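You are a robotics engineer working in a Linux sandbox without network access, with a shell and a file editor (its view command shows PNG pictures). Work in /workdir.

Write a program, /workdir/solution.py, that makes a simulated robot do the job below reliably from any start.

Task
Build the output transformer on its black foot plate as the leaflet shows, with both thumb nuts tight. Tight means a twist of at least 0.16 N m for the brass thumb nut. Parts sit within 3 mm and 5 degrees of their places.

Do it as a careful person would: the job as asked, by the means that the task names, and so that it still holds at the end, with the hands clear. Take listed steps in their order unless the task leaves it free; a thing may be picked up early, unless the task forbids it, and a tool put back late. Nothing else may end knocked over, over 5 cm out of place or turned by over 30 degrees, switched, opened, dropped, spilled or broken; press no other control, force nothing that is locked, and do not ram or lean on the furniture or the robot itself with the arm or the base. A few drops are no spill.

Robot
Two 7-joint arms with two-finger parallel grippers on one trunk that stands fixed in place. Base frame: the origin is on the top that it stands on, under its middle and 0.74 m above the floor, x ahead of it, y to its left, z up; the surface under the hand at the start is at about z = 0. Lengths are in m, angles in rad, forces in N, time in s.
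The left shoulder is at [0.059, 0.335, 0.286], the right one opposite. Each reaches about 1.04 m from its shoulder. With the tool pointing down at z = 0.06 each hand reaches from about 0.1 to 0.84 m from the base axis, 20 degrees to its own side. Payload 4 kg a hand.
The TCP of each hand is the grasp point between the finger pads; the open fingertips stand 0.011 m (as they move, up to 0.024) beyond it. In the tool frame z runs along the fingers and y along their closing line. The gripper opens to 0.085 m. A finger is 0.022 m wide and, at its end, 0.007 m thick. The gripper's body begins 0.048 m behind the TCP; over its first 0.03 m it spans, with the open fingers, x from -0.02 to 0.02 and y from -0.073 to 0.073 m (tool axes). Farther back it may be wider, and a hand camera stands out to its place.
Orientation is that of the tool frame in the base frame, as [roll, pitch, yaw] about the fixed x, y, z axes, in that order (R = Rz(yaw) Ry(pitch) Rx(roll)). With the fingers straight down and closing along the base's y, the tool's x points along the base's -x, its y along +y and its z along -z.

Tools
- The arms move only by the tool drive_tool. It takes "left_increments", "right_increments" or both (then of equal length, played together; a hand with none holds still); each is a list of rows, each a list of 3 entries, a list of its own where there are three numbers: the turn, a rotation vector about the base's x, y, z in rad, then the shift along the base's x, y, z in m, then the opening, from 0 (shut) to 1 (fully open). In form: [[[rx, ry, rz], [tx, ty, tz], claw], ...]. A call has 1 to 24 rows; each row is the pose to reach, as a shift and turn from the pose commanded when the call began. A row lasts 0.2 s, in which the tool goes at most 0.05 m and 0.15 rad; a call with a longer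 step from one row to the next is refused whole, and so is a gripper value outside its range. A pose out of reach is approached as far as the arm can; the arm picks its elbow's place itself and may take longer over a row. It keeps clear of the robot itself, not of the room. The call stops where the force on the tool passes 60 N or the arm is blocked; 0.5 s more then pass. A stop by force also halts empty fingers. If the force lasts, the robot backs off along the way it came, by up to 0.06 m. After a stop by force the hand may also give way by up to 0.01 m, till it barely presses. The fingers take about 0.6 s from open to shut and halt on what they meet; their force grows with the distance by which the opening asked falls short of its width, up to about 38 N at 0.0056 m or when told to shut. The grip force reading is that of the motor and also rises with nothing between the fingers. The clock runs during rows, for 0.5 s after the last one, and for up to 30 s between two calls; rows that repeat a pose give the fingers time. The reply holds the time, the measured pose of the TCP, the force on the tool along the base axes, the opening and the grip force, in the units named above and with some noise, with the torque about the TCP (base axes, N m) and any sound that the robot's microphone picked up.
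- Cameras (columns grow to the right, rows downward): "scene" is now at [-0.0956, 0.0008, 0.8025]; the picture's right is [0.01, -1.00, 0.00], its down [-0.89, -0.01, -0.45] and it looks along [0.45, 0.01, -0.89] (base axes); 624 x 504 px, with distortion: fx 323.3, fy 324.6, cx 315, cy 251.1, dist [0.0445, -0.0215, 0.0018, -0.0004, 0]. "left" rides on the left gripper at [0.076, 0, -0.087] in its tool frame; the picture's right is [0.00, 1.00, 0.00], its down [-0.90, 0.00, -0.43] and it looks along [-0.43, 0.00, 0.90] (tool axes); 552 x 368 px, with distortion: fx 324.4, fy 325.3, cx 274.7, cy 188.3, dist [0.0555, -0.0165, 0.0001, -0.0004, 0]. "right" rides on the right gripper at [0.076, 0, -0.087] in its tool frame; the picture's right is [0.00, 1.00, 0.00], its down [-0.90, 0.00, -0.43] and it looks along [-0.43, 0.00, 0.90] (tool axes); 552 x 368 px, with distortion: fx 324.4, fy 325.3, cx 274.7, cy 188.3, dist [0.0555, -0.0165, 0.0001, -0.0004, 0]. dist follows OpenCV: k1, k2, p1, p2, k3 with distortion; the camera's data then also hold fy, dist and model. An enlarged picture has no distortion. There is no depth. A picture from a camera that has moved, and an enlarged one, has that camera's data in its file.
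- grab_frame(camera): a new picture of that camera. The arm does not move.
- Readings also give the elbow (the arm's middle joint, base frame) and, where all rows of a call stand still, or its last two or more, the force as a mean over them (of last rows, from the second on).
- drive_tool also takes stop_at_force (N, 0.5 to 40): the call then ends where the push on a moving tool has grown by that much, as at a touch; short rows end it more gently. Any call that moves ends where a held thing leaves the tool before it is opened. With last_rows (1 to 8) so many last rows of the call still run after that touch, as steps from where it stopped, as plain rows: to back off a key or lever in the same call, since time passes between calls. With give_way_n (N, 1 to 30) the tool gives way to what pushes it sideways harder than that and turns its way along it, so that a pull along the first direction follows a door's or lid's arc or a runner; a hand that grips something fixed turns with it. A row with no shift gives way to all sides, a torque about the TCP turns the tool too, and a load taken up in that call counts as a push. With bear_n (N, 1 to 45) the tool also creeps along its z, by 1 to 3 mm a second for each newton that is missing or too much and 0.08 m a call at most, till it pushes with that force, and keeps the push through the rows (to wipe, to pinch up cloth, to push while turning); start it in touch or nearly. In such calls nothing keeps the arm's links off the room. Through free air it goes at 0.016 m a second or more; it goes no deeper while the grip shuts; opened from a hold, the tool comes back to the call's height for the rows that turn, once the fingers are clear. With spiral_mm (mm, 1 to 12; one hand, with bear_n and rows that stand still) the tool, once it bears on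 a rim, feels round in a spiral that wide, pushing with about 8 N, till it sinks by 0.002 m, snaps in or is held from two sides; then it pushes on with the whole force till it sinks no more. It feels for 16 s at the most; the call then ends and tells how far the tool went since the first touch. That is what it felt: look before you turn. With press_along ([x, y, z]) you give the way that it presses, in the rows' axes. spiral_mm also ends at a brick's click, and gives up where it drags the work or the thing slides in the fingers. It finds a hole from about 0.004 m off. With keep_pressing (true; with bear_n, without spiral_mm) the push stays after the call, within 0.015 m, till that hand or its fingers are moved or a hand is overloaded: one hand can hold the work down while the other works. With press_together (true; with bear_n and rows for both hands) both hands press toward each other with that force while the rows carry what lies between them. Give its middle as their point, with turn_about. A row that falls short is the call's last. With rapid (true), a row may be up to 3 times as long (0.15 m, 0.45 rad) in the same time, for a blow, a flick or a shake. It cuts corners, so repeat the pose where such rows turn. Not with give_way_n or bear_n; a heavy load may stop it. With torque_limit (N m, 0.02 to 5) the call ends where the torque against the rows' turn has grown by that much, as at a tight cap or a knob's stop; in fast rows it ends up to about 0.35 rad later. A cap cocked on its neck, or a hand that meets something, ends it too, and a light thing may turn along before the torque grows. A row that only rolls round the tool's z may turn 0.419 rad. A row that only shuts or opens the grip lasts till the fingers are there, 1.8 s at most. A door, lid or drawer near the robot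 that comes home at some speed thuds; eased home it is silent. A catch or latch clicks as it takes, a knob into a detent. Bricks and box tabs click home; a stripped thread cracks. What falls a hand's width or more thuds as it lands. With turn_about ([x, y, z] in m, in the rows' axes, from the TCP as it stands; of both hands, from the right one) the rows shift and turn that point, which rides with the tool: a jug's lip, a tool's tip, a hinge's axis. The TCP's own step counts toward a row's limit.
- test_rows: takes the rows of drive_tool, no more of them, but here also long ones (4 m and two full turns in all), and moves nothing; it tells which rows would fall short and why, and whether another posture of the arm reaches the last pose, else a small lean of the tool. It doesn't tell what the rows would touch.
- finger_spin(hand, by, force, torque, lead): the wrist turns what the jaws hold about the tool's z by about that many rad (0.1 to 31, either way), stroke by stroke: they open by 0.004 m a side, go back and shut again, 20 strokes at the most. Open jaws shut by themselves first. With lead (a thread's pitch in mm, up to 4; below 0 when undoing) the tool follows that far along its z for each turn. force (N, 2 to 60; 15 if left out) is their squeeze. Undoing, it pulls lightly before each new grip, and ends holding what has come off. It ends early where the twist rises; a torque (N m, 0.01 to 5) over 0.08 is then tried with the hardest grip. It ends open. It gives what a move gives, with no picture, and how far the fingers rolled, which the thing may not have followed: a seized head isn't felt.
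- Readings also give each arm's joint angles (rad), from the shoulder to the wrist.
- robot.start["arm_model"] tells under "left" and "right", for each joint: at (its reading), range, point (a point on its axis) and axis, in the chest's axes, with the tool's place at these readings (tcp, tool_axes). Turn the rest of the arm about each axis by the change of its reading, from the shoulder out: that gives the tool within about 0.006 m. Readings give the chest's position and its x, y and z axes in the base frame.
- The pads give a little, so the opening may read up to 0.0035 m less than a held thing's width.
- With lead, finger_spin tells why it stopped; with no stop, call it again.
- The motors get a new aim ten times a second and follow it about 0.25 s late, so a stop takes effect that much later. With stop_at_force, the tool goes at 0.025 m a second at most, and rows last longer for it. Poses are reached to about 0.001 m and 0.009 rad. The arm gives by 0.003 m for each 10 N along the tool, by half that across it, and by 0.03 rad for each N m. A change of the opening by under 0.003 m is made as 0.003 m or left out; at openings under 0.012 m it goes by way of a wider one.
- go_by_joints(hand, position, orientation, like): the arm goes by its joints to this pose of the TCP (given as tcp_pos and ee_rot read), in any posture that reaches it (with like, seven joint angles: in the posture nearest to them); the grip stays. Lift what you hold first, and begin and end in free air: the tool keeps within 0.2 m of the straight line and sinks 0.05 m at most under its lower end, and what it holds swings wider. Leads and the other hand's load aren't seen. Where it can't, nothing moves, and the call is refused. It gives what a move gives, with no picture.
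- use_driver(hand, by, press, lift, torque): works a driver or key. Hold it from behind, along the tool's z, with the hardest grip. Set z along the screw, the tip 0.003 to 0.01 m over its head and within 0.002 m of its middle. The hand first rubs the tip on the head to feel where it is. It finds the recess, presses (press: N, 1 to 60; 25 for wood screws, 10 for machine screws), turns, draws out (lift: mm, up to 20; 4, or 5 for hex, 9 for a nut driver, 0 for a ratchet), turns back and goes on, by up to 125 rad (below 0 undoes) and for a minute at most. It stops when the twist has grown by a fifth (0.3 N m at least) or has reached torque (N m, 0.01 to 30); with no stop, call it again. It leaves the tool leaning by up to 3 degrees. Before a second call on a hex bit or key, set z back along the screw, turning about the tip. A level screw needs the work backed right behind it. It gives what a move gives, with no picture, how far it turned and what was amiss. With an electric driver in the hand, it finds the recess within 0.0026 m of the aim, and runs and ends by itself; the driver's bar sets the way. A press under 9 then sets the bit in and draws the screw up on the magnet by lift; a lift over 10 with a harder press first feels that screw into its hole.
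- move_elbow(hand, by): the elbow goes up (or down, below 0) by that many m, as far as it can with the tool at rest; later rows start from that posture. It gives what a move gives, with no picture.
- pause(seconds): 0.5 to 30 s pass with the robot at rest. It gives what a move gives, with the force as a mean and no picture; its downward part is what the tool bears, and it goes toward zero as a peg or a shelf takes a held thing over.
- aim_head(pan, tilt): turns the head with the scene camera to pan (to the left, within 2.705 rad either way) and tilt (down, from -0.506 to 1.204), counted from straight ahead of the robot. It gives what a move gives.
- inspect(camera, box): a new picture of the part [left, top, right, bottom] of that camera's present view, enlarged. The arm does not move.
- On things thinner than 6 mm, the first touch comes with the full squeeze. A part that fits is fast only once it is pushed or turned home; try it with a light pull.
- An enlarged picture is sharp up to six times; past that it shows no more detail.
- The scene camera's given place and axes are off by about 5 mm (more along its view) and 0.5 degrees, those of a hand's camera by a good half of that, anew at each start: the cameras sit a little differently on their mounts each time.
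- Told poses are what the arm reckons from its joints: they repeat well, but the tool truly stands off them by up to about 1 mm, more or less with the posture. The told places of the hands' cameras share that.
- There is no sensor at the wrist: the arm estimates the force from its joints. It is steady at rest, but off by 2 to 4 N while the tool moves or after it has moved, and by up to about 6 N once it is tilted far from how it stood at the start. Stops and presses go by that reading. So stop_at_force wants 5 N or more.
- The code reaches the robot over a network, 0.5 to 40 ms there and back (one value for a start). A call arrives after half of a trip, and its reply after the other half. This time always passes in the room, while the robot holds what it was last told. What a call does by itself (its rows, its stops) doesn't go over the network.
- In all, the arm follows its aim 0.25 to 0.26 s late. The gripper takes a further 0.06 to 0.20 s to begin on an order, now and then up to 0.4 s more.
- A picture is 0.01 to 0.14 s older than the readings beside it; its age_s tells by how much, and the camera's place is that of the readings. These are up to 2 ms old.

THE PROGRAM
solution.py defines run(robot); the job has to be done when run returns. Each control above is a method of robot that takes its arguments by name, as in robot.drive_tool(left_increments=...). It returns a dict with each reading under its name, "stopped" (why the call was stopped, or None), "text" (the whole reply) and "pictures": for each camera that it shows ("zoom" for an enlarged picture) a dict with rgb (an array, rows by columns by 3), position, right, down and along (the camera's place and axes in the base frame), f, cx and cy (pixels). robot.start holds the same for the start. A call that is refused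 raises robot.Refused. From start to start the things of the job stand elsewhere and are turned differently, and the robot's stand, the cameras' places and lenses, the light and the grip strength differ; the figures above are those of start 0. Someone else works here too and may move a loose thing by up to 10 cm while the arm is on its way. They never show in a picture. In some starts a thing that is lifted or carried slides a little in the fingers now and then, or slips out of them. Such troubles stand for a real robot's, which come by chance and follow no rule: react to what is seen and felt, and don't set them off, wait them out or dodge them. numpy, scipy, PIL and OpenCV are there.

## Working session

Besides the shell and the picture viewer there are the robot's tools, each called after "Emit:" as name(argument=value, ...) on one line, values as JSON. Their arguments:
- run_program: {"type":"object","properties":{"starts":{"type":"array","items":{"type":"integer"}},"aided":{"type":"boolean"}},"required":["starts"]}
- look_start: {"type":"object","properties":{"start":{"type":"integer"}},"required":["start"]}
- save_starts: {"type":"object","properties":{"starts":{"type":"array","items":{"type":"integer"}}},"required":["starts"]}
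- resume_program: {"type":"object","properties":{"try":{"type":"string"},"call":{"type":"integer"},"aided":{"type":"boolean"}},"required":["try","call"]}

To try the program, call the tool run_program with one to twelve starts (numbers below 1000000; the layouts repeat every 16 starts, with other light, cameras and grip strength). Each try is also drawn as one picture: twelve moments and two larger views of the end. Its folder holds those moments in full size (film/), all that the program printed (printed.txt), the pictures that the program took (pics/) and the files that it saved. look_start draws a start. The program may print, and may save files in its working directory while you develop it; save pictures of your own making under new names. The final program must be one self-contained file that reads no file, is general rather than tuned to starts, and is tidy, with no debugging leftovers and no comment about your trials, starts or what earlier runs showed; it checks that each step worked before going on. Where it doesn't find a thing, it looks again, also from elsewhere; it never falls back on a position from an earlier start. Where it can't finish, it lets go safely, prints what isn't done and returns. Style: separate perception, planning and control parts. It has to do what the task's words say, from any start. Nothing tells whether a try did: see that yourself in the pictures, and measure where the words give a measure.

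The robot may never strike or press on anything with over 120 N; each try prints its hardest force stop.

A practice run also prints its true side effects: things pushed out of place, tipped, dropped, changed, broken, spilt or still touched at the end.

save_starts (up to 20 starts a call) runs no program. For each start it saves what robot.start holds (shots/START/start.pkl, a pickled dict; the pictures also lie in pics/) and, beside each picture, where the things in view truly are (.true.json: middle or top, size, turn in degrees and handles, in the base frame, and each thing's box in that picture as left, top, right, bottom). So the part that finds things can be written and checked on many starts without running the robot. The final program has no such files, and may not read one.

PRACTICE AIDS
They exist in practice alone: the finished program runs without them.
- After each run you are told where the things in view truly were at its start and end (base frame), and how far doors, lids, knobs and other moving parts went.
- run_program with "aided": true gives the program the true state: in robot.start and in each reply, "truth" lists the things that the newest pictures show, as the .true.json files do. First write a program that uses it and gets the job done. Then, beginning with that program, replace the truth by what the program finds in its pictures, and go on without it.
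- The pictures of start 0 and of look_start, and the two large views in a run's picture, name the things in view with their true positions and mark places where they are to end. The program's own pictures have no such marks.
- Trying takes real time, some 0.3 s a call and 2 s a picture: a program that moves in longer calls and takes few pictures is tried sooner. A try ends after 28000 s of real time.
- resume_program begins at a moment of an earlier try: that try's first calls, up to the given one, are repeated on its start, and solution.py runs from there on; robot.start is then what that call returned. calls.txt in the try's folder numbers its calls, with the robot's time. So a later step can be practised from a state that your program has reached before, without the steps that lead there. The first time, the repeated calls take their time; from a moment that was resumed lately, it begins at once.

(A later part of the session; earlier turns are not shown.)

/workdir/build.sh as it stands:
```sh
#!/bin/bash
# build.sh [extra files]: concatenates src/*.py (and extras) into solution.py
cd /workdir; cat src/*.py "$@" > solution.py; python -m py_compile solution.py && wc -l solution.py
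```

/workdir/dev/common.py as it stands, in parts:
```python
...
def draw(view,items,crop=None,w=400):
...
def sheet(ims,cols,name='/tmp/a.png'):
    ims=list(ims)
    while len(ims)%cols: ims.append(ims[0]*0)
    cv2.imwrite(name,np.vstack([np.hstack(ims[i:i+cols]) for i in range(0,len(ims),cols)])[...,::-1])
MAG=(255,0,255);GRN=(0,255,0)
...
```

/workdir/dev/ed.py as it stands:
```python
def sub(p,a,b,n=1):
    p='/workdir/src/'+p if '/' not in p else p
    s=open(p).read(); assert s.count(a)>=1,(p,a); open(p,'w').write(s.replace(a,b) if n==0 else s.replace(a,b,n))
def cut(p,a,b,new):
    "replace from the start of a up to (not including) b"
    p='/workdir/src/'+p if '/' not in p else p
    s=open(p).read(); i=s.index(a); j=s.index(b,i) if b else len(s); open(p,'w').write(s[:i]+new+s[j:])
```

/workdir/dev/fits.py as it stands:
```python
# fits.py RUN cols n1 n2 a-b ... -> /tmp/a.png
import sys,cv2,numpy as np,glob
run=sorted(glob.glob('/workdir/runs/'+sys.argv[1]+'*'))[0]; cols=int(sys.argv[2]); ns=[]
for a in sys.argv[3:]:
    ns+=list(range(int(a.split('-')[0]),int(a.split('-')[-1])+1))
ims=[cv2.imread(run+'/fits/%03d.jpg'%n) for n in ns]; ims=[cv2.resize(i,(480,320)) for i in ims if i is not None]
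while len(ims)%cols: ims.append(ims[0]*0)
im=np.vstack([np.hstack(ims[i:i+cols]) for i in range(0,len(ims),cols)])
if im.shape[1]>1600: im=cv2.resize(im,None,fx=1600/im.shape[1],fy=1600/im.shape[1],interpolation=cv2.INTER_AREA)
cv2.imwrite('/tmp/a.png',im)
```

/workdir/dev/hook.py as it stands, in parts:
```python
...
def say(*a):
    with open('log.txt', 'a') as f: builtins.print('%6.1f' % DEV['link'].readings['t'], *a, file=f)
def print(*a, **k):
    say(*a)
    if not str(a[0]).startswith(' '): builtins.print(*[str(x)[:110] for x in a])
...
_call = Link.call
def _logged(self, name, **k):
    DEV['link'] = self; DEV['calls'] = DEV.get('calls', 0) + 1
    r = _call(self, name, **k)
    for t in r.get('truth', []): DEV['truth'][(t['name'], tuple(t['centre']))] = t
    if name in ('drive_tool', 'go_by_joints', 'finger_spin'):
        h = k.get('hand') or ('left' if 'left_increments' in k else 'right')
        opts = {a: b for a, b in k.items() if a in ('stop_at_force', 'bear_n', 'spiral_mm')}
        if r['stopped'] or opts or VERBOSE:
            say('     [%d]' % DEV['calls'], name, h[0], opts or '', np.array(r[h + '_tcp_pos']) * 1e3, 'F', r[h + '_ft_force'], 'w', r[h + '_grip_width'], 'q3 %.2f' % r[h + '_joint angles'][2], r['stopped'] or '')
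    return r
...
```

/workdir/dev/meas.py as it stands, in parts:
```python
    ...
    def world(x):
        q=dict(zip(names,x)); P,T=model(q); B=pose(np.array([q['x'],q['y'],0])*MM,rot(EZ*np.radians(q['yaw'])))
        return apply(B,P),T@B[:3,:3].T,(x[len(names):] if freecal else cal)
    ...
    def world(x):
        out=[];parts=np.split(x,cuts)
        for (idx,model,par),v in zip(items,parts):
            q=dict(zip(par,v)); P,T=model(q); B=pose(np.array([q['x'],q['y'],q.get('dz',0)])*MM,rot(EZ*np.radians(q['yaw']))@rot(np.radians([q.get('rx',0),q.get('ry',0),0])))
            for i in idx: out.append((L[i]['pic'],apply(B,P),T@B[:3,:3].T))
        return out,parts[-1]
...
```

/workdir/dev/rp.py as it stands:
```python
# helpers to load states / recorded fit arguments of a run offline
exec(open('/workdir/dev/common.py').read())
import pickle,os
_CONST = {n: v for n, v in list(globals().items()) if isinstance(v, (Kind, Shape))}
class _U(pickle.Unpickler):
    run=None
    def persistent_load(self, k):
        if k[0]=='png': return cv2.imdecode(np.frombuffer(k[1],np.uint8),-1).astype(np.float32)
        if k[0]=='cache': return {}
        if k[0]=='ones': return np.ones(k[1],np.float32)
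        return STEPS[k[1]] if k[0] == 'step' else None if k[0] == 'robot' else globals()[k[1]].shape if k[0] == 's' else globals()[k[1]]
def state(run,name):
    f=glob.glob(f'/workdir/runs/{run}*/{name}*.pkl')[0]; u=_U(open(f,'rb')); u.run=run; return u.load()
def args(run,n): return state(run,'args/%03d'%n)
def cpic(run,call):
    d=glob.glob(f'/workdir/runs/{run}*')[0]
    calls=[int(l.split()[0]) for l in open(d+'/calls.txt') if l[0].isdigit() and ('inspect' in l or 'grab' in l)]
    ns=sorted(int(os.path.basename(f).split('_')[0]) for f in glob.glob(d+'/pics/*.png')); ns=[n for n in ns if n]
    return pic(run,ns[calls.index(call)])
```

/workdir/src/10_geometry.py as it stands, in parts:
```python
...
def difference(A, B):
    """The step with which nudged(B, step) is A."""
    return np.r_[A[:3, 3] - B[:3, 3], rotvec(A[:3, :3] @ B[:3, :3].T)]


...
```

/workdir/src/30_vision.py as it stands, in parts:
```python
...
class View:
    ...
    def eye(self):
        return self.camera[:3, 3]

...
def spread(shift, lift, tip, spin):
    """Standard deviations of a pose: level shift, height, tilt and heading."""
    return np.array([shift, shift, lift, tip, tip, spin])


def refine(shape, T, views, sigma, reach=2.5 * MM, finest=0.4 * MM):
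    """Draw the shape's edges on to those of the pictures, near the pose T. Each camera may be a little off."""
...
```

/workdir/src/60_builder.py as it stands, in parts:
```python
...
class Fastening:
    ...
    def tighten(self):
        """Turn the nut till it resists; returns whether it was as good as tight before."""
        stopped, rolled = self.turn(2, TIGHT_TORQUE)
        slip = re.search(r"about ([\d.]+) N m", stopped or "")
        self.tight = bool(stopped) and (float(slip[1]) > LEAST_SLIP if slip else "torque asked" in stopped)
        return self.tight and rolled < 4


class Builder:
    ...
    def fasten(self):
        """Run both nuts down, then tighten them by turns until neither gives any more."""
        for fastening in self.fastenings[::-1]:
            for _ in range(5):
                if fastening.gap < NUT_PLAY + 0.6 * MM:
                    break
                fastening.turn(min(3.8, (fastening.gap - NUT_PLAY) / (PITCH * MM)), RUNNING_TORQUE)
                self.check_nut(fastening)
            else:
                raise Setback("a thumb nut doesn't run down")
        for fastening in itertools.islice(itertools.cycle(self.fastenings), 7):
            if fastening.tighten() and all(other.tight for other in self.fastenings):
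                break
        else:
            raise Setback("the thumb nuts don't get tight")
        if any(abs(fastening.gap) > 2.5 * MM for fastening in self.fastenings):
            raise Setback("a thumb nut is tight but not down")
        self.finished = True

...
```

View /workdir/runs/019_start2/film.png

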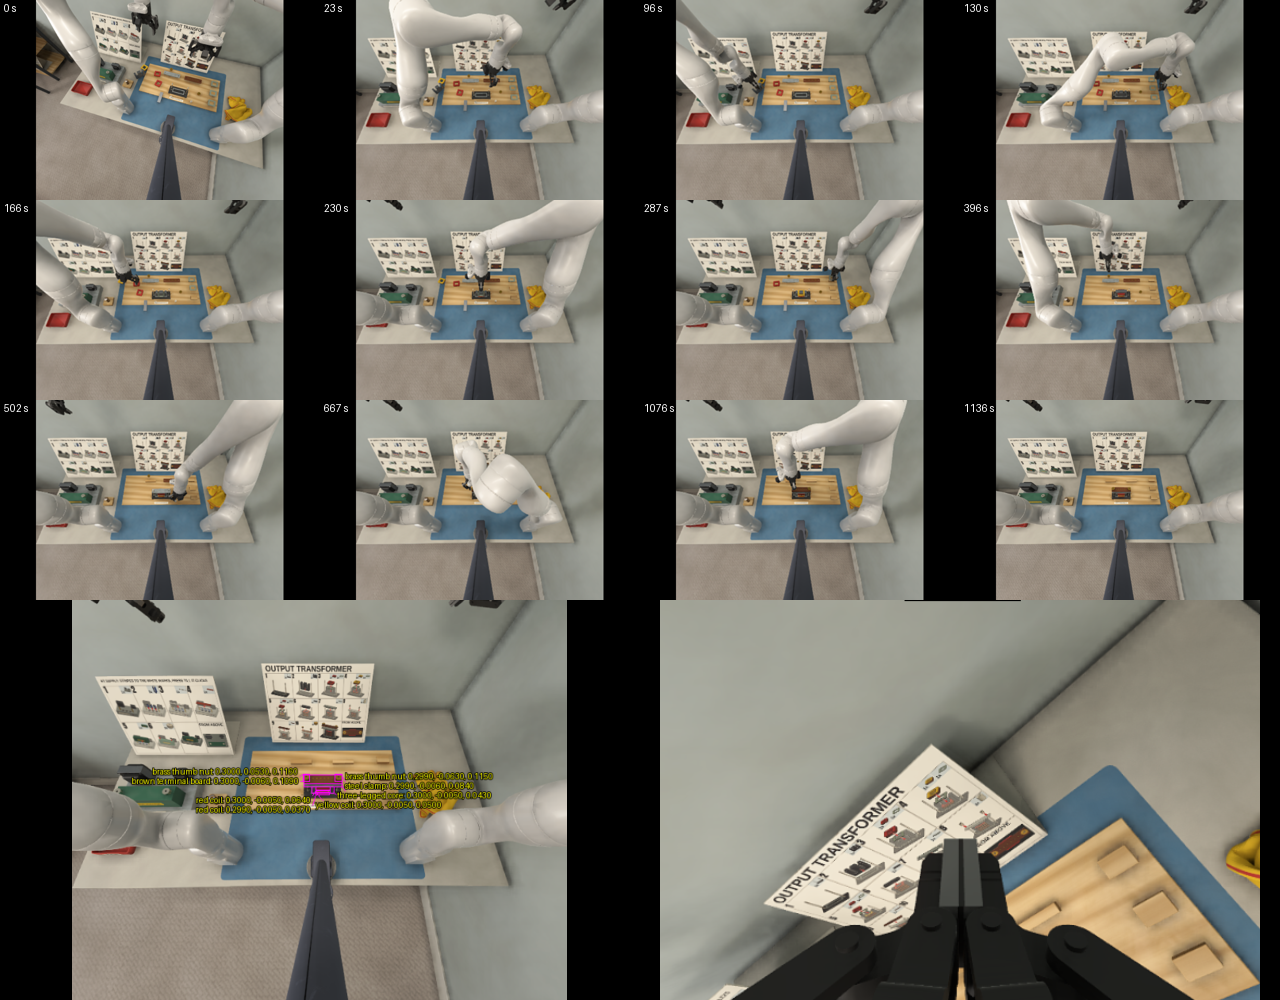

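```bash
cd /workdir && cat > /tmp/e.py <<'E'
exec(open('/workdir/dev/ed.py').read())
sub('dev/hook.py',"    r = _call(self, name, **k)\n","    q0 = self.readings.get(str(k.get('hand')) + '_joint angles')\n    r = _call(self, name, **k)\n    if name == 'finger_spin': say('   SPIN', k['hand'], np.array(q0), '->', np.array(r[k['hand'] + '_joint angles']), 'elbow', r[k['hand'] + '_elbow'], 'strokes', r['strokes'])\n")
sub('60_builder.py','''        for fastening in itertools.islice(itertools.cycle(self.fastenings), 7):
            if fastening.tighten() and all(other.tight for other in self.fastenings):
                break
''','''        for fastening in itertools.islice(itertools.cycle(self.fastenings), 8):
            both_were_tight = all(each.tight for each in self.fastenings)
            if fastening.tighten() and both_were_tight:
                break
''')
E
python /tmp/e.py; ./build.sh dev/hook.py; rm -rf runs/018_start2/state_14_[6-9]* runs/018_start2/state_14_1*
```

```text
2222 solution.py
```

Emit:
run_program(starts=[7,8,4,10])

```text
start 7: the program ran to its end; ended at 186 s after 119 calls; force stops 0; side effects: none; picture: runs/020_start7/film.png
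truly, at the start (base frame, m): three-legged core middle [0.132, 0.068, 0.012], turned 92.0 degrees; insulating washer middle [0.225, -0.117, 0.024], turned -90.0 degrees; red coil middle [0.155, 0.235, 0.011], turned 91.0 degrees; insulating washer middle [0.31, -0.117, 0.024], turned -90.0 degrees; yellow coil middle [0.26, 0.395, 0.015], turned 26.0 degrees; insulating washer middle [0.395, -0.117, 0.024], turned -90.0 degrees; red coil middle [0.321, 0.499, 0.006], turned -50.0 degrees; core bar middle [0.441, 0.407, 0.016], turned 136.0 degrees; steel clamp middle [0.385, 0.235, 0.022], turned -90.0 degrees; ceramic spacer middle [0.215, 0.242, 0.017], turned 164.0 degrees; ceramic spacer middle [0.423, -0.2, 0.008], turned -122.0 degrees; brown terminal board middle [0.385, 0.055, 0.028], turned -90.0 degrees; brass thumb nut middle [0.176, 0.156, 0.016], turned 18.0 degrees; brass thumb nut middle [0.436, -0.025, 0.016], turned 22.0 degrees; transformer kit board middle [0.31, 0.145, 0.012], turned -90.0 degrees; transformer leaflet middle [0.596, 0.158, 0.133], turned -89.0 degrees
truly, at the end (base frame, m): three-legged core middle [0.132, 0.068, 0.012], turned 92.0 degrees; insulating washer middle [0.225, -0.117, 0.024], turned -90.0 degrees; red coil middle [0.155, 0.235, 0.011], turned 91.0 degrees; insulating washer middle [0.31, -0.117, 0.024], turned -90.0 degrees; yellow coil middle [0.26, 0.395, 0.015], turned 26.0 degrees; insulating washer middle [0.395, -0.117, 0.024], turned -90.0 degrees; red coil middle [0.321, 0.499, 0.006], turned -50.0 degrees; core bar middle [0.441, 0.407, 0.016], turned 136.0 degrees; steel clamp middle [0.385, 0.235, 0.022], turned -90.0 degrees; ceramic spacer middle [0.215, 0.242, 0.017], turned 164.0 degrees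; ceramic spacer middle [0.423, -0.2, 0.008], turned -122.0 degrees; brown terminal board middle [0.385, 0.055, 0.028], turned -90.0 degrees; brass thumb nut middle [0.176, 0.156, 0.016], turned 18.0 degrees; brass thumb nut middle [0.436, -0.025, 0.016], turned 22.0 degrees
Setback: there is no way to grip the core
Setback: there is no way to grip the core
Setback: there is no way to grip the core
Setback: there is no way to grip the core
Setback: there is no way to grip the core
Setback: there is no way to grip the core
Setback: there is no way to grip the core
Setback: there is no way to grip the core
Setback: there is no way to grip the core
Setback: there is no way to grip the core
Setback: there is no way to grip the core
Setback: there is no way to grip the core
Not finished, as too many attempts have failed: not built in: core, washer, red coil, washer, yellow coil, was
sim 186 s, real 208 s

start 8: the program ran to its end; ended at 417 s after 270 calls; force stops 0; side effects: none; picture: runs/020_start8/film.png
truly, at the start (base frame, m): three-legged core middle [0.219, 0.433, 0.037], turned -149.0 degrees; insulating washer middle [0.225, -0.067, 0.024], turned -90.0 degrees; insulating washer middle [0.31, -0.067, 0.024], turned -90.0 degrees; yellow coil middle [0.459, 0.477, 0.012], turned -92.0 degrees; insulating washer middle [0.395, -0.067, 0.024], turned -90.0 degrees; red coil middle [0.343, 0.547, 0.006], turned 64.0 degrees; core bar middle [0.463, 0.329, 0.011], turned -90.0 degrees; steel clamp middle [0.385, 0.285, 0.022], turned -90.0 degrees; ceramic spacer middle [0.38, -0.126, 0.007], turned -180.0 degrees; ceramic spacer middle [0.457, 0.163, 0.008], turned -84.0 degrees; brown terminal board middle [0.385, 0.105, 0.028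], turned -90.0 degrees; brass thumb nut middle [0.219, 0.083, 0.016], turned -122.0 degrees; brass thumb nut middle [0.342, 0.269, 0.016], turned 79.0 degrees; power supply leaflet middle [0.528, 0.795, 0.133], turned -90.0 degrees; steel thumb nut middle [0.195, 0.733, 0.119], turned -90.0 degrees; small plywood block middle [0.2, 0.61, 0.009], turned -90.0 degrees
truly, at the end (base frame, m): three-legged core middle [0.25, 0.195, 0.043], turned 90.0 degrees; insulating washer middle [0.25, 0.194, 0.03], turned -92.0 degrees; insulating washer middle [0.137, 0.109, 0.001], turned -107.0 degrees; yellow coil middle [0.459, 0.477, 0.012], turned -92.0 degrees; insulating washer middle [0.118, 0.122, 0.004], turned -90.0 degrees; red coil middle [0.343, 0.547, 0.006], turned 64.0 degrees; core bar middle [0.463, 0.329, 0.011], turned -90.0 degrees; steel clamp middle [0.385, 0.285, 0.022], turned -90.0 degrees; ceramic spacer middle [0.38, -0.126, 0.007], turned -180.0 degrees; ceramic spacer middle [0.457, 0.163, 0.008], turned -84.0 degrees; brown terminal board middle [0.385, 0.105, 0.028], turned -90.0 degrees; brass thumb nut middle [0.219, 0.083, 0.016], turned -122.0 degrees; brass thumb nut middle [0.342, 0.269, 0.016], turned 79.0 degrees
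Setback: the washer doesn't sit right
Setback: the washer isn't where it was seen
Setback: the place for the washer isn't seen
Setback: the washer doesn't go home
Setback: the place for the washer isn't seen
Setback: the right arm stopped short: stopped in row 5 (right hand): the held thing left the tool; the command
Setback: the washer doesn't go home
Setback: the place for the washer isn't seen
Setback: the place for the washer isn't seen
Not finished, as too many attempts have failed: not built in: washer, red coil, washer, yellow coil, washer, r
sim 417 s, real 426 s

start 4: the program ran to its end; ended at 503 s after 418 calls; force stops 0; side effects: none; picture: runs/020_start4/film.png
truly, at the start (base frame, m): three-legged core middle [0.226, 0.21, 0.037], turned 109.0 degrees; insulating washer middle [0.275, -0.067, 0.024], turned -90.0 degrees; insulating washer middle [0.36, -0.067, 0.024], turned -90.0 degrees; yellow coil middle [0.333, 0.5, 0.015], turned -73.0 degrees; insulating washer middle [0.445, -0.067, 0.024], turned -90.0 degrees; red coil middle [0.266, 0.343, 0.015], turned -28.0 degrees; core bar middle [0.47, 0.523, 0.007], turned 5.0 degrees; steel clamp middle [0.435, 0.285, 0.022], turned -90.0 degrees; ceramic spacer middle [0.481, -0.158, 0.008], turned 138.0 degrees; ceramic spacer middle [0.15, -0.046, 0.008], turned 140.0 degrees; brown terminal board middle [0.435, 0.105, 0.028], turned -90.0 degrees; brass thumb nut middle [0.425, -0.006, 0.016], turned -78.0 degrees; brass thumb nut middle [0.376, -0.009, 0.016], turned -5.0 degrees; transformer leaflet middle [0.621, 0.223, 0.133], turned -91.0 degrees; transformer kit board middle [0.36, 0.195, 0.012], turned -90.0 degrees; black foot plate middle [0.3, 0.195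, 0.063], turned -90.0 degrees
truly, at the end (base frame, m): three-legged core middle [0.3, 0.194, 0.043], turned 90.0 degrees; red coil middle [0.3, 0.194, 0.037], turned 90.0 degrees; yellow coil middle [0.3, 0.194, 0.05], turned -90.0 degrees; red coil middle [0.3, 0.194, 0.064], turned -90.0 degrees; core bar middle [0.47, 0.523, 0.007], turned 5.0 degrees; steel clamp middle [0.435, 0.285, 0.022], turned -90.0 degrees; ceramic spacer middle [0.481, -0.158, 0.008], turned 138.0 degrees; ceramic spacer middle [0.15, -0.046, 0.008], turned 140.0 degrees; brown terminal board middle [0.435, 0.105, 0.028], turned -90.0 degrees; brass thumb nut middle [0.425, -0.006, 0.016], turned -78.0 degrees; brass thumb nut middle [0.376, -0.009, 0.016], turned -5.0 degrees
Setback: the washer doesn't go home
Setback: the jaws didn't close on the red coil
Setback: the red coil isn't where it was seen
Setback: there is no way to grip the core bar
Setback: there is no way to grip the core bar
Setback: there is no way to grip the core bar
Setback: there is no way to grip the core bar
Setback: there is no way to grip the core bar
Setback: there is no way to grip the core bar
Setback: there is no way to grip the core bar
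Setback: there is no way to grip the core bar
Setback: there is no way to grip the core bar
Setback: there is no way to grip the core bar
Setback: there is no way to grip the core bar
Setback: there is no way to grip the core bar
Not finished, as too many attempts have failed: not built in: core bar, clamp, spacer, spacer, terminal board,
sim 503 s, real 428 s

start 10: the program ran to its end; ended at 537 s after 403 calls; force stops 0; side effects: none; picture: runs/020_start10/film.png
truly, at the start (base frame, m): three-legged core middle [0.253, 0.334, 0.037], turned -36.0 degrees; insulating washer middle [0.225, -0.067, 0.024], turned -90.0 degrees; red coil middle [-0.005, 0.42, 0.006], turned 19.0 degrees; insulating washer middle [0.31, -0.067, 0.024], turned -90.0 degrees; yellow coil middle [0.16, 0.29, 0.013], turned -32.0 degrees; insulating washer middle [0.395, -0.067, 0.024], turned -90.0 degrees; red coil middle [0.395, 0.461, 0.015], turned -90.0 degrees; core bar middle [0.367, 0.554, 0.007], turned -151.0 degrees; steel clamp middle [0.385, 0.285, 0.022], turned -90.0 degrees; ceramic spacer middle [0.445, -0.058, 0.017], turned 0.0 degrees; ceramic spacer middle [0.178, 0.076, 0.017], turned -117.0 degrees; brown terminal board middle [0.385, 0.105, 0.028], turned -90.0 degrees; brass thumb nut middle [0.32, 0.042, 0.016], turned -70.0 degrees; brass thumb nut middle [0.1, -0.032, 0.007], turned 122.0 degrees; steel thumb nut middle [0.195, 0.733, 0.119], turned -90.0 degrees; power supply leaflet middle [0.529, 0.795, 0.133], turned -90.0 degrees
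truly, at the end (base frame, m): three-legged core middle [0.25, 0.194, 0.043], turned -90.0 degrees; red coil middle [0.25, 0.194, 0.064], turned -90.0 degrees; yellow coil middle [0.249, 0.194, 0.05], turned -90.0 degrees; red coil middle [0.249, 0.194, 0.037], turned -90.0 degrees; core bar middle [0.367, 0.554, 0.007], turned -151.0 degrees; steel clamp middle [0.385, 0.285, 0.022], turned -90.0 degrees; ceramic spacer middle [0.445, -0.058, 0.017], turned 0.0 degrees; ceramic spacer middle [0.178, 0.076, 0.017], turned -117.0 degrees; brown terminal board middle [0.385, 0.105, 0.028], turned -90.0 degrees; brass thumb nut middle [0.32, 0.042, 0.016], turned -70.0 degrees; brass thumb nut middle [0.1, -0.032, 0.007], turned 122.0 degrees
Setback: there is no way to grip the core bar
Setback: there is no way to grip the core bar
Setback: there is no way to grip the core bar
Setback: there is no way to grip the core bar
Setback: there is no way to grip the core bar
Setback: there is no way to grip the core bar
Setback: there is no way to grip the core bar
Setback: there is no way to grip the core bar
Setback: there is no way to grip the core bar
Setback: there is no way to grip the core bar
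Setback: there is no way to grip the core bar
Setback: there is no way to grip the core bar
Not finished, as too many attempts have failed: not built in: core bar, clamp, spacer, spacer, terminal board,
sim 537 s, real 427 s
```

```bash
cd /workdir && for s in 7 4 10; do echo == $s; awk '/SETBACK there is no way/{c++} c<1' runs/020_start$s/log.txt | tail -12 | cut -c1-200; done; ls runs/020_start{7,4,10}/state_{0,7}_* 2>/dev/null | tr '\n' ' '
```

```text
== 7
  74.5    refine #38 q0.75 at [309.2  144.72  -1.34] moved [-0.78 -1.03 -1.31 -1.95 -2.99 -1.91] 0.7s
  74.5    forgot []
  74.5    pick_out (0, 0.88) 9 61.2s [('red coil', [155.0, 236.0, 12.0], 16), ('yellow coil', [260.0, 397.0, 15.0], 0), ('terminal board', [385.0, 56.0, 25.0], 0), ('thumb nut', [435.0, -24.0, 19.0], 
  74.5    pick_out (1, 0.82) 9 39.5s [('core', [132.0, 69.0, 12.0], 90)] missing []
  74.5 STEP 0 core 43
  74.5    plan core 1 None 0.0s
  74.5    plan core 32 None 0.1s
 111.1    follow #42 q0.87 m0.97 at [131.6   69.19  12.34] moved [-0.38  0.17  0.06  3.92 20.87  3.24] 0.4s
 112.8    follow #43 q0.98 m1.09 at [131.61  69.07  12.55] moved [  0.01  -0.12   0.2   -2.19 -17.01  -1.76] 0.3s
 112.8    follow #44 q0.88 m0.98 at [131.72  69.08  12.58] moved [ 0.11  0.01  0.03  0.22  0.1  -0.04] 0.5s
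 112.8    plan core 1 None 0.0s
 112.8    plan core 32 None 0.0s
== 4
 421.6    refine #139 q0.74 at [301.01 194.51  62.83] moved [ 0.15  0.3  -0.37  0.23  9.98 -0.19] 0.1s
 421.6    seated red coil 0.74 [ 0.15  0.3  -0.37  0.23  9.98 -0.19]
 421.6 STEP 7 core bar 341
 421.6    plan core bar 1 ('left', 'cost 1.95', 'tilt 0', 'yaw 6', 'open 34', array([-0.  ,  0.  , 28.12])) 0.5s
 425.9    follow #141 q0.88 m0.97 at [469.93 523.72   5.53] moved [-0.22  0.05 -1.38  1.83  0.22  4.18] 1.3s
 425.9    plan core bar 1 None 0.2s
 425.9    plan core bar 32 None 0.3s
 430.5    follow #142 q1.00 m1.11 at [470.01 524.05   5.38] moved [ 0.08  0.33 -0.15 -1.87  1.04  1.04] 0.2s
 432.0    follow #143 q0.89 m0.99 at [469.6  524.41   5.44] moved [-0.41  0.35  0.06 -2.18 -0.33 -2.06] 0.2s
 432.0    follow #144 q0.93 m1.03 at [469.8  524.24   5.23] moved [ 0.2  -0.17 -0.22 -0.16  1.06  1.  ] 0.2s
 432.0    plan core bar 1 None 0.2s
 432.0    plan core bar 32 None 0.3s
== 10
 434.3      [319] drive_tool l {'stop_at_force': 7} [250.3 187.7  91.9] F [0.7, 3.5, 0.5] w 0.048 q3 0.05 
 435.2      [320] drive_tool l {'stop_at_force': 7} [250.6 187.5  84.3] F [-0.6, 2.6, 1.8] w 0.048 q3 0.05 
 442.3    refine #132 q0.70 at [251.07 193.87  62.93] moved [ 0.19 -0.67 -0.04 -1.88 -1.51 -0.68] 0.1s
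 442.3    seated red coil 0.7 [ 0.19 -0.67 -0.04 -1.88 -1.51 -0.68]
 442.3 STEP 7 core bar 328
 442.3    plan core bar 1 None 0.1s
 442.3    plan core bar 32 None 0.2s
 449.6    follow #134 q0.79 m0.87 at [368.3  554.24   6.24] moved [  0.55  -0.43  -0.79   7.86 -67.85  18.13] 1.2s
 452.1    follow #135 q0.71 m0.79 at [371.25 553.18  11.37] moved [   2.95   -1.06    5.13 -187.52   24.51   -0.85] 1.2s
 452.1    follow #136 q0.66 m0.74 at [368.38 553.58   4.64] moved [-2.87  0.4  -6.74 91.89 13.16 -9.05] 0.2s
 452.1    plan core bar 1 None 0.1s
 452.1    plan core bar 32 None 0.1s
runs/020_start10/state_0_43.pkl runs/020_start10/state_7_328.pkl runs/020_start10/state_7_335.pkl runs/020_start10/state_7_341.pkl runs/020_start10/state_7_347.pkl runs/020_start10/state_7_353.pkl runs/020_start10/state_7_359.pkl runs/020_start10/state_7_365.pkl runs/020_start10/state_7_371.pkl runs/020_start10/state_7_377.pkl runs/020_start10/state_7_383.pkl runs/020_start10/state_7_389.pkl runs/020_start10/state_7_395.pkl runs/020_start4/state_0_49.pkl runs/020_start4/state_7_341.pkl runs/020_start4/state_7_350.pkl runs/020_start4/state_7_356.pkl runs/020_start4/state_7_362.pkl runs/020_start4/state_7_368.pkl runs/020_start4/state_7_374.pkl runs/020_start4/state_7_380.pkl runs/020_start4/state_7_386.pkl runs/020_start4/state_7_392.pkl runs/020_start4/state_7_398.pkl runs/020_start4/state_7_404.pkl runs/020_start4/state_7_410.pkl runs/020_start7/state_0_104.pkl runs/020_start7/state_0_110.pkl runs/020_start7/state_0_43.pkl runs/020_start7/state_0_50.pkl runs/020_start7/state_0_56.pkl runs/020_start7/state_0_62.pkl runs/020_start7/state_0_68.pkl runs/020_start7/state_0_74.pkl runs/020_start7/state_0_80.pkl runs/020_start7/state_0_86.pkl runs/020_start7/state_0_92.pkl runs/020_start7/state_0_98.pkl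 
```

```bash
cd /workdir && awk '/STEP 0/{f=1} f' runs/020_start8/log.txt | grep -v "Setback:" | head -64 | cut -c1-190
```

```text
 140.8 STEP 0 core 62
 140.8    plan core 1 ('left', 'cost 1.41', 'tilt 15', 'yaw 31', 'open 36', array([-0.  ,  0.  , 20.12])) 0.1s
 162.6    follow #42 q0.96 m1.07 at [218.28 433.59  36.78] moved [-0.46 -0.29 -0.02 -0.32 -0.71  0.69] 0.3s
 162.6    plan core 1 ('left', 'cost 1.21', 'tilt 15', 'yaw 31', 'open 36', array([ 0.  , -0.  , 20.12])) 0.1s
 164.1    follow #43 q0.98 m1.09 at [218.35 433.71  36.69] moved [ 0.07  0.12 -0.09 -1.03  0.1  -0.01] 0.2s
 164.1    follow #44 q0.97 m1.08 at [218.31 433.65  36.71] moved [-0.04 -0.06  0.02  0.49  0.09 -0.09] 0.4s
 167.9      [70] drive_tool l {'stop_at_force': 9} [223.2 436.4  56.2] F [-0.3, -0.6, -0.6] w 0.0364 q3 -0.01 
 171.4    find_in_hand #45 q0.96 at [-0.34 -0.77 20.92] moved [ 0.   -0.77  0.44  0.98  1.77  4.39] 0.1s
 181.6    find_known #46 q0.58 at [249.68 193.75   0.98] moved [-1.33 -0.3   0.94  0.78  0.06  0.8 ] 0.6s
 181.6    find_in_hand #48 q0.98 at [-0.63  0.77 20.39] moved [-0.29  1.54 -0.53  3.34 -1.15 -1.24] 0.0s
 185.1    find_in_hand #49 q0.92 at [-0.66  0.32 20.34] moved [-0.03 -0.45 -0.05 -2.1  -0.37 -0.98] 0.0s
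 185.8    aim error [ 0.62  0.12  0.46  1.85  5.27 -7.12]
 185.8    find_in_hand #50 q0.89 at [-0.79  0.34 20.72] moved [-0.13  0.02  0.37 -0.92  0.08 -0.47] 0.1s
 186.6    aim error [-0.44 -0.34 -0.12 -5.08  0.84  0.45]
 186.6    find_in_hand #51 q0.89 at [-0.75  0.51 20.74] moved [-0.03  0.18  0.21  1.26  0.25  0.49] 0.0s
 187.4    aim error [-0.24  0.11 -0.54 -1.01 -6.51  2.62]
 189.1      [91] drive_tool l {'stop_at_force': 7} [249.8 188.6  63.1] F [-0.5, 0.4, -7.2] w 0.024 q3 0.09 
 196.7    refine #52 q0.88 at [249.36 194.76  42.79] moved [-0.26  1.04 -1.19  1.1   0.3   0.12] 0.1s
 196.7    seated core 0.88 [-0.26  1.04 -1.19  1.1   0.3   0.12]
 196.7 STEP 1 washer 99
 196.7    plan washer 1 ('right', 'cost 0.36', 'tilt 0', 'yaw 90', 'open 60', array([ 4. ,  0. , 16.3])) 1.3s
 206.6    follow #54 q0.92 m1.09 at [225.68 -68.02  24.37] moved [0.24 0.26 0.08 0.62 0.26 3.53] 0.1s
 206.6    plan washer 1 ('right', 'cost 0.27', 'tilt 0', 'yaw 90', 'open 60', array([ 4. , -0. , 16.3])) 1.1s
 209.1    follow #55 q0.90 m1.07 at [225.38 -68.23  24.79] moved [-0.3  -0.21  0.42  0.51 -0.25 -0.19] 0.2s
 209.1    follow #56 q0.90 m1.07 at [225.51 -68.1   24.71] moved [ 0.13  0.14 -0.08  0.45  0.23  0.15] 0.3s
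 212.3      [107] drive_tool r {'stop_at_force': 9} [226.3 -71.1  41. ] F [0.4, -2.1, 1.0] w 0.06 q3 -0.01 
 216.7    find_in_hand #57 q0.77 at [ 3.14  0.01 15.87] moved [  0.3    0.01  -0.73 -33.54  -3.39  -9.2 ] 0.0s
 220.3      [113] drive_tool r {'stop_at_force': 7} [290.9  26.9  40.5] F [0.4, -1.9, -0.2] w 0.048 q3 -0.02 
 221.9      [114] drive_tool r {'stop_at_force': 7} [290.6  27.3  32. ] F [0.2, -1.5, 0.1] w 0.048 q3 -0.02 
 225.7 STEP 1 washer 117
 225.7    plan washer 1 ('right', 'cost 1.04', 'tilt 0', 'yaw 90', 'open 60', array([ 4. ,  0. , 21.9])) 2.1s
 230.0    follow #58 q0.90 m1.08 at [290.24  30.13  10.36] moved [ 0.24  0.13  0.36 -0.36  0.11 -9.9 ] 0.1s
 230.0    plan washer 1 ('right', 'cost 1.04', 'tilt 0', 'yaw 89', 'open 60', array([ 4. , -0. , 21.9])) 2.8s
 234.2    follow #59 q0.89 m1.06 at [290.04  30.21  10.68] moved [-0.2   0.07  0.32  0.56  0.06 -0.62] 0.1s
 234.2    follow #60 q0.89 m1.06 at [290.12  30.19  10.63] moved [ 0.08 -0.01 -0.05 -0.08  0.37  0.32] 0.2s
 237.2      [124] drive_tool r {'stop_at_force': 9} [289.3  26.3  32.7] F [0.2, -1.2, -0.5] w 0.0604 q3 -0.03 
 239.8      [126] drive_tool r {'stop_at_force': 7} [290.4  26.3  29.3] F [0.1, -2.8, 5.0] w 0.0524 q3 -0.03 
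 244.0    find_in_hand #61 q0.78 at [ 3.41  0.33 19.65] moved [ 0.06  0.33  0.07  3.38  3.91 -0.8 ] 0.0s
 247.1    find_known #62 q0.57 at [250.39 192.7   43.12] moved [ 1.03 -2.06  0.33 -1.78  2.05 -0.77] 0.5s
 247.1    find_in_hand #64 q0.81 at [ 3.44  0.93 19.98] moved [ 0.03  0.61  0.33  3.62 -1.95 -0.07] 0.1s
 249.5    find_in_hand #65 q0.73 at [ 3.38  0.78 19.92] moved [-0.07 -0.15 -0.06 -2.97  1.39 -0.61] 0.1s
 250.3    aim error [-0.4   0.18  0.63 -3.41  1.63 -4.77]
 250.3    find_in_hand #66 q0.74 at [ 3.69  0.31 19.66] moved [ 0.31 -0.47 -0.26 -2.22  0.78  1.37] 0.1s
 251.0    aim error [-0.19  0.03  0.5  -3.79  2.76  4.91]
 251.0    find_in_hand #67 q0.77 at [ 3.4   0.44 19.68] moved [-0.14 -0.1  -0.11  0.29  0.38 -0.92] 0.1s
 251.8    aim error [ 0.52 -0.29 -0.62 -1.93 -6.53  4.61]
 253.5      [144] drive_tool r {'stop_at_force': 7} [250.  189.   86.1] F [0.5, -1.5, -0.4] w 0.048 q3 -0.04 
 256.0      [145] drive_tool r {'stop_at_force': 7} [249.8 188.9  50.2] F [0.5, -0.9, 2.2] w 0.048 q3 -0.04 
 263.1    refine #68 q0.56 at [251.21 191.03  29.51] moved [  0.83  -1.67  -0.72  71.5  -22.11   5.48] 0.1s
 263.1    seated washer 0.56 [  0.83  -1.67  -0.72  71.5  -22.11   5.48]
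 263.1    find_near_seat #70 None
 263.1 !! SETBACK the washer doesn't sit right
 264.6 STEP 1 washer 154
 264.6    plan washer 1 ('right', 'cost 0.79', 'tilt 12', 'yaw -89', 'open 60', array([ 0. ,  0. , 16.3])) 2.0s
 276.2    follow #72 q0.85 m0.70 at [250.93 192.    31.22] moved [ -0.28   0.97   1.72 -71.88  20.93   1.33] 1.5s
 276.2    plan washer 1 ('right', 'cost 0.57', 'tilt 12', 'yaw -89', 'open 60', array([ 0. ,  0. , 16.3])) 2.0s
 281.4    follow #73 q0.76 m0.74 at [249.1  187.02  42.96] moved [  -2.11   -4.01   13.45 -159.06  -97.64  -14.12] 1.1s
 281.4    plan washer 1 ('right', 'cost 0.79', 'tilt 7', 'yaw 90', 'open 60', array([-0. ,  0. , 16.3])) 0.9s
 294.3    follow #74 None
 294.3 !! SETBACK the washer isn't where it was seen
 297.1 STEP 1 washer 165
 297.1    plan washer 1 ('right', 'cost 0.29', 'tilt 0', 'yaw 90', 'open 60', array([ 4. ,  0. , 16.3])) 1.4s
 301.6    follow #75 q0.90 m1.08 at [310.44 -68.02  24.47] moved [-0.48  0.41  0.07  0.47  0.55  1.49] 0.1s
 301.6    plan washer 1 ('right', 'cost 0.26', 'tilt 0', 'yaw 90', 'open 60', array([ 4. ,  0. , 16.3])) 1.1s
```

```bash
cd /workdir && python dev/fits.py 020_start8 4 46 47 62 63 68 69 57 64 72-74 && grep -nE "find_known|SETBACK|seated" runs/020_start{4,10}/log.txt | cut -c15-170 | grep -v "no way"
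```

```text
4/log.txt:53: 128.8    find_known #46 q0.84 at [300.14 194.54  -0.01] moved [ 0.2  -0.23  0.64 -1.51 -2.01  0.82] 0.6s
4/log.txt:63: 143.7    seated core 0.9 [ 0.23  0.23 -0.86 -0.3   1.6   4.7 ]
4/log.txt:72: 161.8    find_known #58 q0.92 at [300.12 194.55  41.32] moved [-0.15 -0.27 -0.81 -1.22  1.12  1.  ] 0.5s
4/log.txt:82: 171.3 !! SETBACK the washer doesn't go home
4/log.txt:85: 176.9    find_known #64 q0.87 at [300.25 193.73  42.41] moved [-0.02 -1.09  0.28  0.22  0.9  -3.79] 0.4s
4/log.txt:96: 192.9    seated washer 0.78 [-0.04  0.2   0.38  4.36 -9.79  1.36]
4/log.txt:104: 207.1 !! SETBACK the jaws didn't close on the red coil
4/log.txt:114: 240.3    find_known #79 q0.90 at [300.48 194.35  42.77] moved [ 0.2  -0.47  0.64  1.43 -1.43  3.03] 0.5s
4/log.txt:125: 256.9    seated red coil 0.58 [  0.05  -2.11   2.87 -26.52   6.65  -0.8 ]
4/log.txt:134: 277.6    find_known #91 q0.93 at [299.28 193.68  41.77] moved [-1.   -1.14 -0.36 -2.56  2.45 -2.99] 0.4s
4/log.txt:145: 293.1    seated washer 0.69 [ 0.3  -0.74  0.68 34.46 -7.6   6.06]
4/log.txt:154: 315.8    find_known #103 q0.89 at [300.5  194.67  42.37] moved [ 0.23 -0.15  0.24  2.53  0.47  1.91] 0.4s
4/log.txt:165: 331.5    seated yellow coil 0.74 [ 0.32  0.28  0.17 -6.03 -4.79 -7.25]
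4/log.txt:174: 351.8    find_known #115 q0.90 at [300.18 193.84  42.46] moved [-0.1  -0.98  0.33 -0.69  1.63 -4.39] 0.5s
4/log.txt:185: 365.8    seated washer 0.78 [-0.1   0.35  0.34  5.58 -0.05 -2.46]
4/log.txt:191: 377.7 !! SETBACK the red coil isn't where it was seen
4/log.txt:205: 407.5    find_known #133 q0.87 at [300.92 194.21  42.7 ] moved [ 0.65 -0.6   0.57  1.44 -2.35  2.43] 0.4s
4/log.txt:216: 421.6    seated red coil 0.74 [ 0.15  0.3  -0.37  0.23  9.98 -0.19]
4/log.txt:339: 499.6 !! SETBACK too many attempts have failed
10/log.txt:51: 126.5    find_known #46 q0.84 at [249.92 194.26   0.55] moved [ 0.15 -0.04  0.27 -0.14 -0.77 -0.61] 1.4s
10/log.txt:61: 141.8    seated core 0.89 [ 0.03 -0.4  -0.33 -3.28  0.96 -0.26]
10/log.txt:70: 159.2    find_known #58 q0.88 at [249.67 194.06  43.17] moved [-0.22  0.18 -0.05  1.48  1.17  0.59] 0.4s
10/log.txt:81: 175.1    seated washer 0.83 [ 0.31  0.07  0.83 -6.32 -5.26  4.58]
10/log.txt:90: 200.0    find_known #70 q0.83 at [250.37 194.44  42.84] moved [ 0.47  0.57 -0.38 -0.37 -0.7  11.87] 0.4s
10/log.txt:101: 216.1    seated red coil 0.71 [-0.43 -0.36  0.32 13.23 -4.64 -4.22]
10/log.txt:110: 237.2    find_known #82 q0.89 at [249.39 194.07  43.3 ] moved [-0.5   0.19  0.08  0.22  1.33  0.93] 0.5s
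10/log.txt:121: 252.4    seated washer 0.81 [0.74 0.09 0.81 2.95 5.79 0.78]
10/log.txt:142: 306.4    find_known #98 q0.84 at [250.38 194.56  42.85] moved [ 0.48  0.68 -0.37  1.02 -0.99 11.76] 0.4s
10/log.txt:153: 322.4    seated yellow coil 0.67 [-0.54 -0.05 -0.01  1.39  5.53 -2.48]
10/log.txt:162: 353.9    find_known #110 q0.92 at [249.69 194.25  43.24] moved [-0.21  0.37  0.02  0.78  1.25  0.23] 0.5s
10/log.txt:173: 367.9    seated washer 0.88 [ -0.36  -0.16   0.55   3.45  -1.64 -13.87]
10/log.txt:194: 427.8    find_known #126 q0.86 at [250.91 194.54  42.47] moved [ 1.01  0.66 -0.75  3.6  -0.68 12.35] 0.5s
10/log.txt:205: 442.3    seated red coil 0.7 [ 0.19 -0.67 -0.04 -1.88 -1.51 -0.68]
10/log.txt:326: 533.7 !! SETBACK too many attempts have failed
```

View /tmp/a.png

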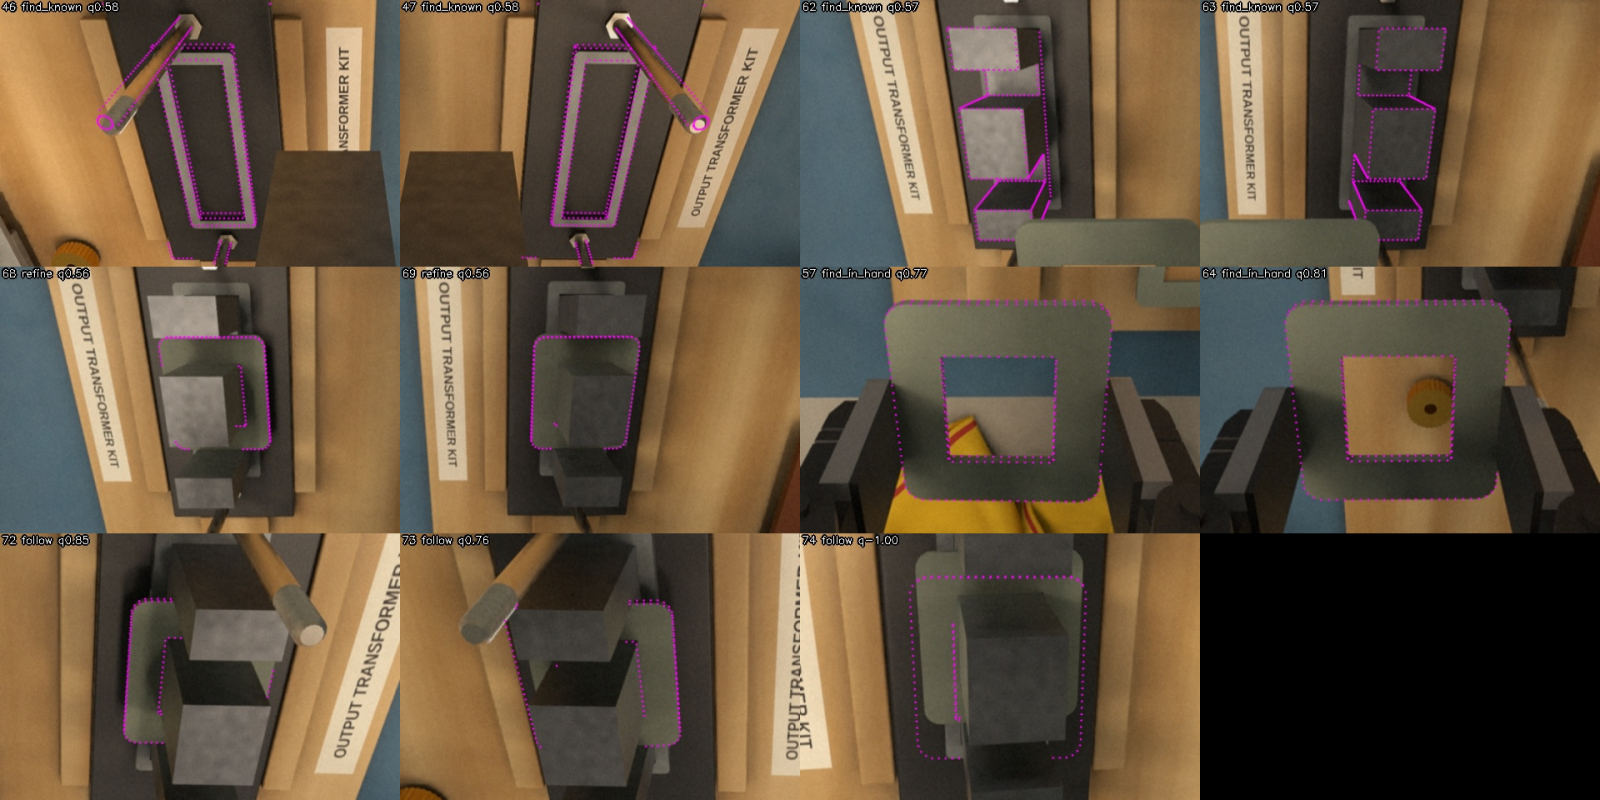

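```bash
cd /workdir && head -32 runs/020_start8/log.txt | cut -c1-150; cat > /tmp/t.py <<'E'
exec(open('/workdir/dev/rp.py').read())
for run in ('020_start8','020_start4','020_start10','020_start7'):
    b=state(run,'state_0_'); print(run,[difference(a.correction,np.eye(4))*1e3 for a in b.pilot.arms], b.world.foot.T[:3,3]*1e3)
ims=[]
for n in (46,62):
    name,a,k,r=args('020_start8',n)
    ims+=[draw(v,[(a[0],r.T,MAG)],w=760) for v in a[2]]
    for v in a[2]:
        f=refine(a[0],r.T,[v],spread(.005,.005,.02,.02)); print(n,f.quality,difference(f.T,a[1])*1e3)
    f=refine(a[0],a[1],a[2],spread(.005,.005,.02,.02)); print(n,'both',f.quality,difference(f.T,a[1])*1e3)
sheet([i[:510] for i in ims],2)
E
python /tmp/t.py
```

```text
   8.7    locate #0 q0.78 at [316.86 189.48  -5.83] moved [-93.14 539.48  -5.83  -3.37   2.57 300.09] 0.6s
  10.4    refine #1 q0.77 at [318.25 190.17  -6.46] moved [ 1.39  0.69 -6.46  0.44  8.78  3.  ] 0.1s
  10.4    locate #2 q0.86 at [436.16 792.74  12.51] moved [ -40.63 -146.75   -0.49  -29.22   -6.77  -33.13] 0.1s
  10.4    locate #3 q0.98 at [434.93 782.45  13.9 ] moved [-41.87  -7.04   0.9  -10.99 -16.13 -10.7 ] 0.1s
  10.4    locate #4 q0.59 at [435.25 580.36  12.87] moved [-41.57 -59.13  -0.13  -9.49   6.93 -11.2 ] 0.1s
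  10.4    locate #5 q0.60 at [435.34 580.16  13.25] moved [-41.49  90.67   0.25  -6.92  -1.37  -6.08] 0.1s
  10.4    locate #6 q0.61 at [490.57 289.07  16.59] moved [ 13.73 -50.42   3.59  -5.78   2.59 -20.78] 0.2s
  10.4    locate #7 q0.99 at [488.72 183.07  16.81] moved [ 11.86  -6.42   3.81  -9.54   4.07 -27.31] 0.1s
  10.4    locate #8 q0.48 at [486.82  99.89  17.17] moved [  9.95  60.4    4.17  -0.17   6.86 -17.1 ] 0.1s
  10.4    locate #9 q0.81 at [253.6  188.35   2.04] moved [ -3.26  -1.12   2.04  -6.53 -12.92  -5.76] 0.3s
  23.3    locate #10 q0.78 at [251.17 191.71   2.74] moved [-2.43  3.36  2.74 -2.42 -6.71  5.4 ] 0.3s
  25.7    locate #11 q0.92 at [252.47 193.03   3.23] moved [-1.13  4.68  3.23 -1.18 -7.36  6.26] 0.3s
  32.0    locate #12 q0.79 at [254.38 196.11   2.15] moved [ 0.77  7.76  2.15  4.86 -3.76  2.29] 0.3s
  38.3    locate #13 q0.82 at [248.13 199.94   3.01] moved [-5.47 11.59  3.01  5.2   4.26  4.55] 0.4s
  40.6    locate #14 q0.85 at [245.28 198.58   3.68] moved [-8.33 10.23  3.68  2.44  2.95  3.34] 0.3s
  40.6    refine #15 q0.79 at [249.66 196.11  -0.4 ] moved [ 0.12  0.14 -0.11  0.65 -1.38  1.13] 0.1s
  40.6    refine #16 q0.92 at [249.54 195.96  -0.32] moved [ 0.   -0.01 -0.03  0.58 -0.48  0.36] 0.1s
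  40.6    refine #17 q0.79 at [249.6  195.89  -0.42] moved [ 0.07 -0.08 -0.13  0.71  0.41 -0.65] 0.1s
  40.6    refine #18 q0.82 at [249.41 195.89  -0.38] moved [-0.12 -0.08 -0.09  0.95  0.22 -0.37] 0.1s
  40.6    refine #19 q0.85 at [249.55 196.5    0.74] moved [ 0.02  0.53  1.03  3.17 -1.42 -0.47] 0.2s
  55.9    locate #20 q0.79 at [256.43 196.33   2.36] moved [ 6.9   0.37  2.67  2.1  -6.16 -2.7 ] 0.3s
  57.7    locate #21 q0.82 at [254.68 197.86   3.71] moved [ 5.15  1.9   4.02  5.48 -6.27 -0.89] 0.3s
  62.8    locate #22 q0.68 at [250.04 199.91   1.02] moved [ 0.51  3.95  1.34  6.85 -1.36 -2.87] 0.3s
  67.1    locate #23 q0.83 at [245.23 195.42   3.59] moved [-4.3  -0.54  3.9   4.53  6.12 -2.65] 0.3s
  71.0    locate #24 q0.81 at [247.59 189.06   2.45] moved [-1.95 -6.9   2.76 -8.4  -0.88 -4.01] 0.3s
  71.0    refine #25 q0.78 at [250.89 194.    -0.25] moved [-0.12 -0.04 -0.29 -0.95  0.45  0.04] 0.1s
  71.0    refine #26 q0.82 at [250.98 194.05   0.32] moved [-0.03  0.01  0.27  0.95 -0.8   0.31] 0.1s
  71.0    refine #27 q0.68 at [251.08 193.86  -0.79] moved [ 0.07 -0.19 -0.84  1.26 -2.63  0.93] 0.1s
  71.0    refine #28 q0.83 at [250.63 194.27   0.64] moved [-0.38  0.23  0.59  4.14 -0.06 -0.44] 0.1s
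  71.0    refine #29 q0.81 at [251.31 193.97   0.27] moved [ 0.3  -0.07  0.22 -2.19 -3.35 -0.76] 0.1s
  76.4    refine #30 q0.77 at [315.56 189.59   0.59] moved [ 4.55 -4.54  0.47 -2.56 -6.5  -2.96] 0.0s
  76.4    locate #31 q0.88 at [429.79 797.24  12.94] moved [ -40.18 -147.1    -0.36  -27.84   -1.37  -32.45] 0.1s
020_start8 [array([ 1.9 ,  0.74,  3.82,  1.05,  7.13, -1.79]), array([ 2.66,  1.03,  3.7 , -3.64,  5.87,  1.85])] [251.01 194.04   0.04]
020_start4 [array([ 3.  , -3.21, -2.73,  0.97,  1.58, -5.2 ]), array([-1.61,  0.41, -0.95,  1.26,  3.  , -3.8 ])] [299.94 194.77  -0.66]
020_start10 [array([-2.84,  1.86, -1.02, -6.3 ,  1.42, -2.02]), array([-1.81, -2.16,  2.29,  1.42, -8.01, -0.75])] [249.77 194.3    0.28]
020_start7 [array([ 0.9 ,  0.13,  4.64,  1.86, -3.65,  3.92]), array([-0.46, -1.39,  2.43, -2.43, -1.69, -0.7 ])] [249.98 145.76  -0.03]
46 0.6185819070904646 [-2.52  0.21  2.93  1.77 19.22  2.88]
46 0.8653846153846154 [-1.25  1.3   0.36  2.29  1.94  2.91]
46 both 0.7281553398058253 [-1.42  1.62  0.42  2.78  1.99  2.15]
62 0.9049429657794676 [ 1.54 -2.16  0.07 -3.15 -0.44 -2.39]
62 0.8560606060606061 [ 1.36 -2.06  0.3  -2.73  2.98 -1.04]
62 both 0.8804554079696395 [ 1.47 -2.12  0.18 -3.31  1.19 -1.86]
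```

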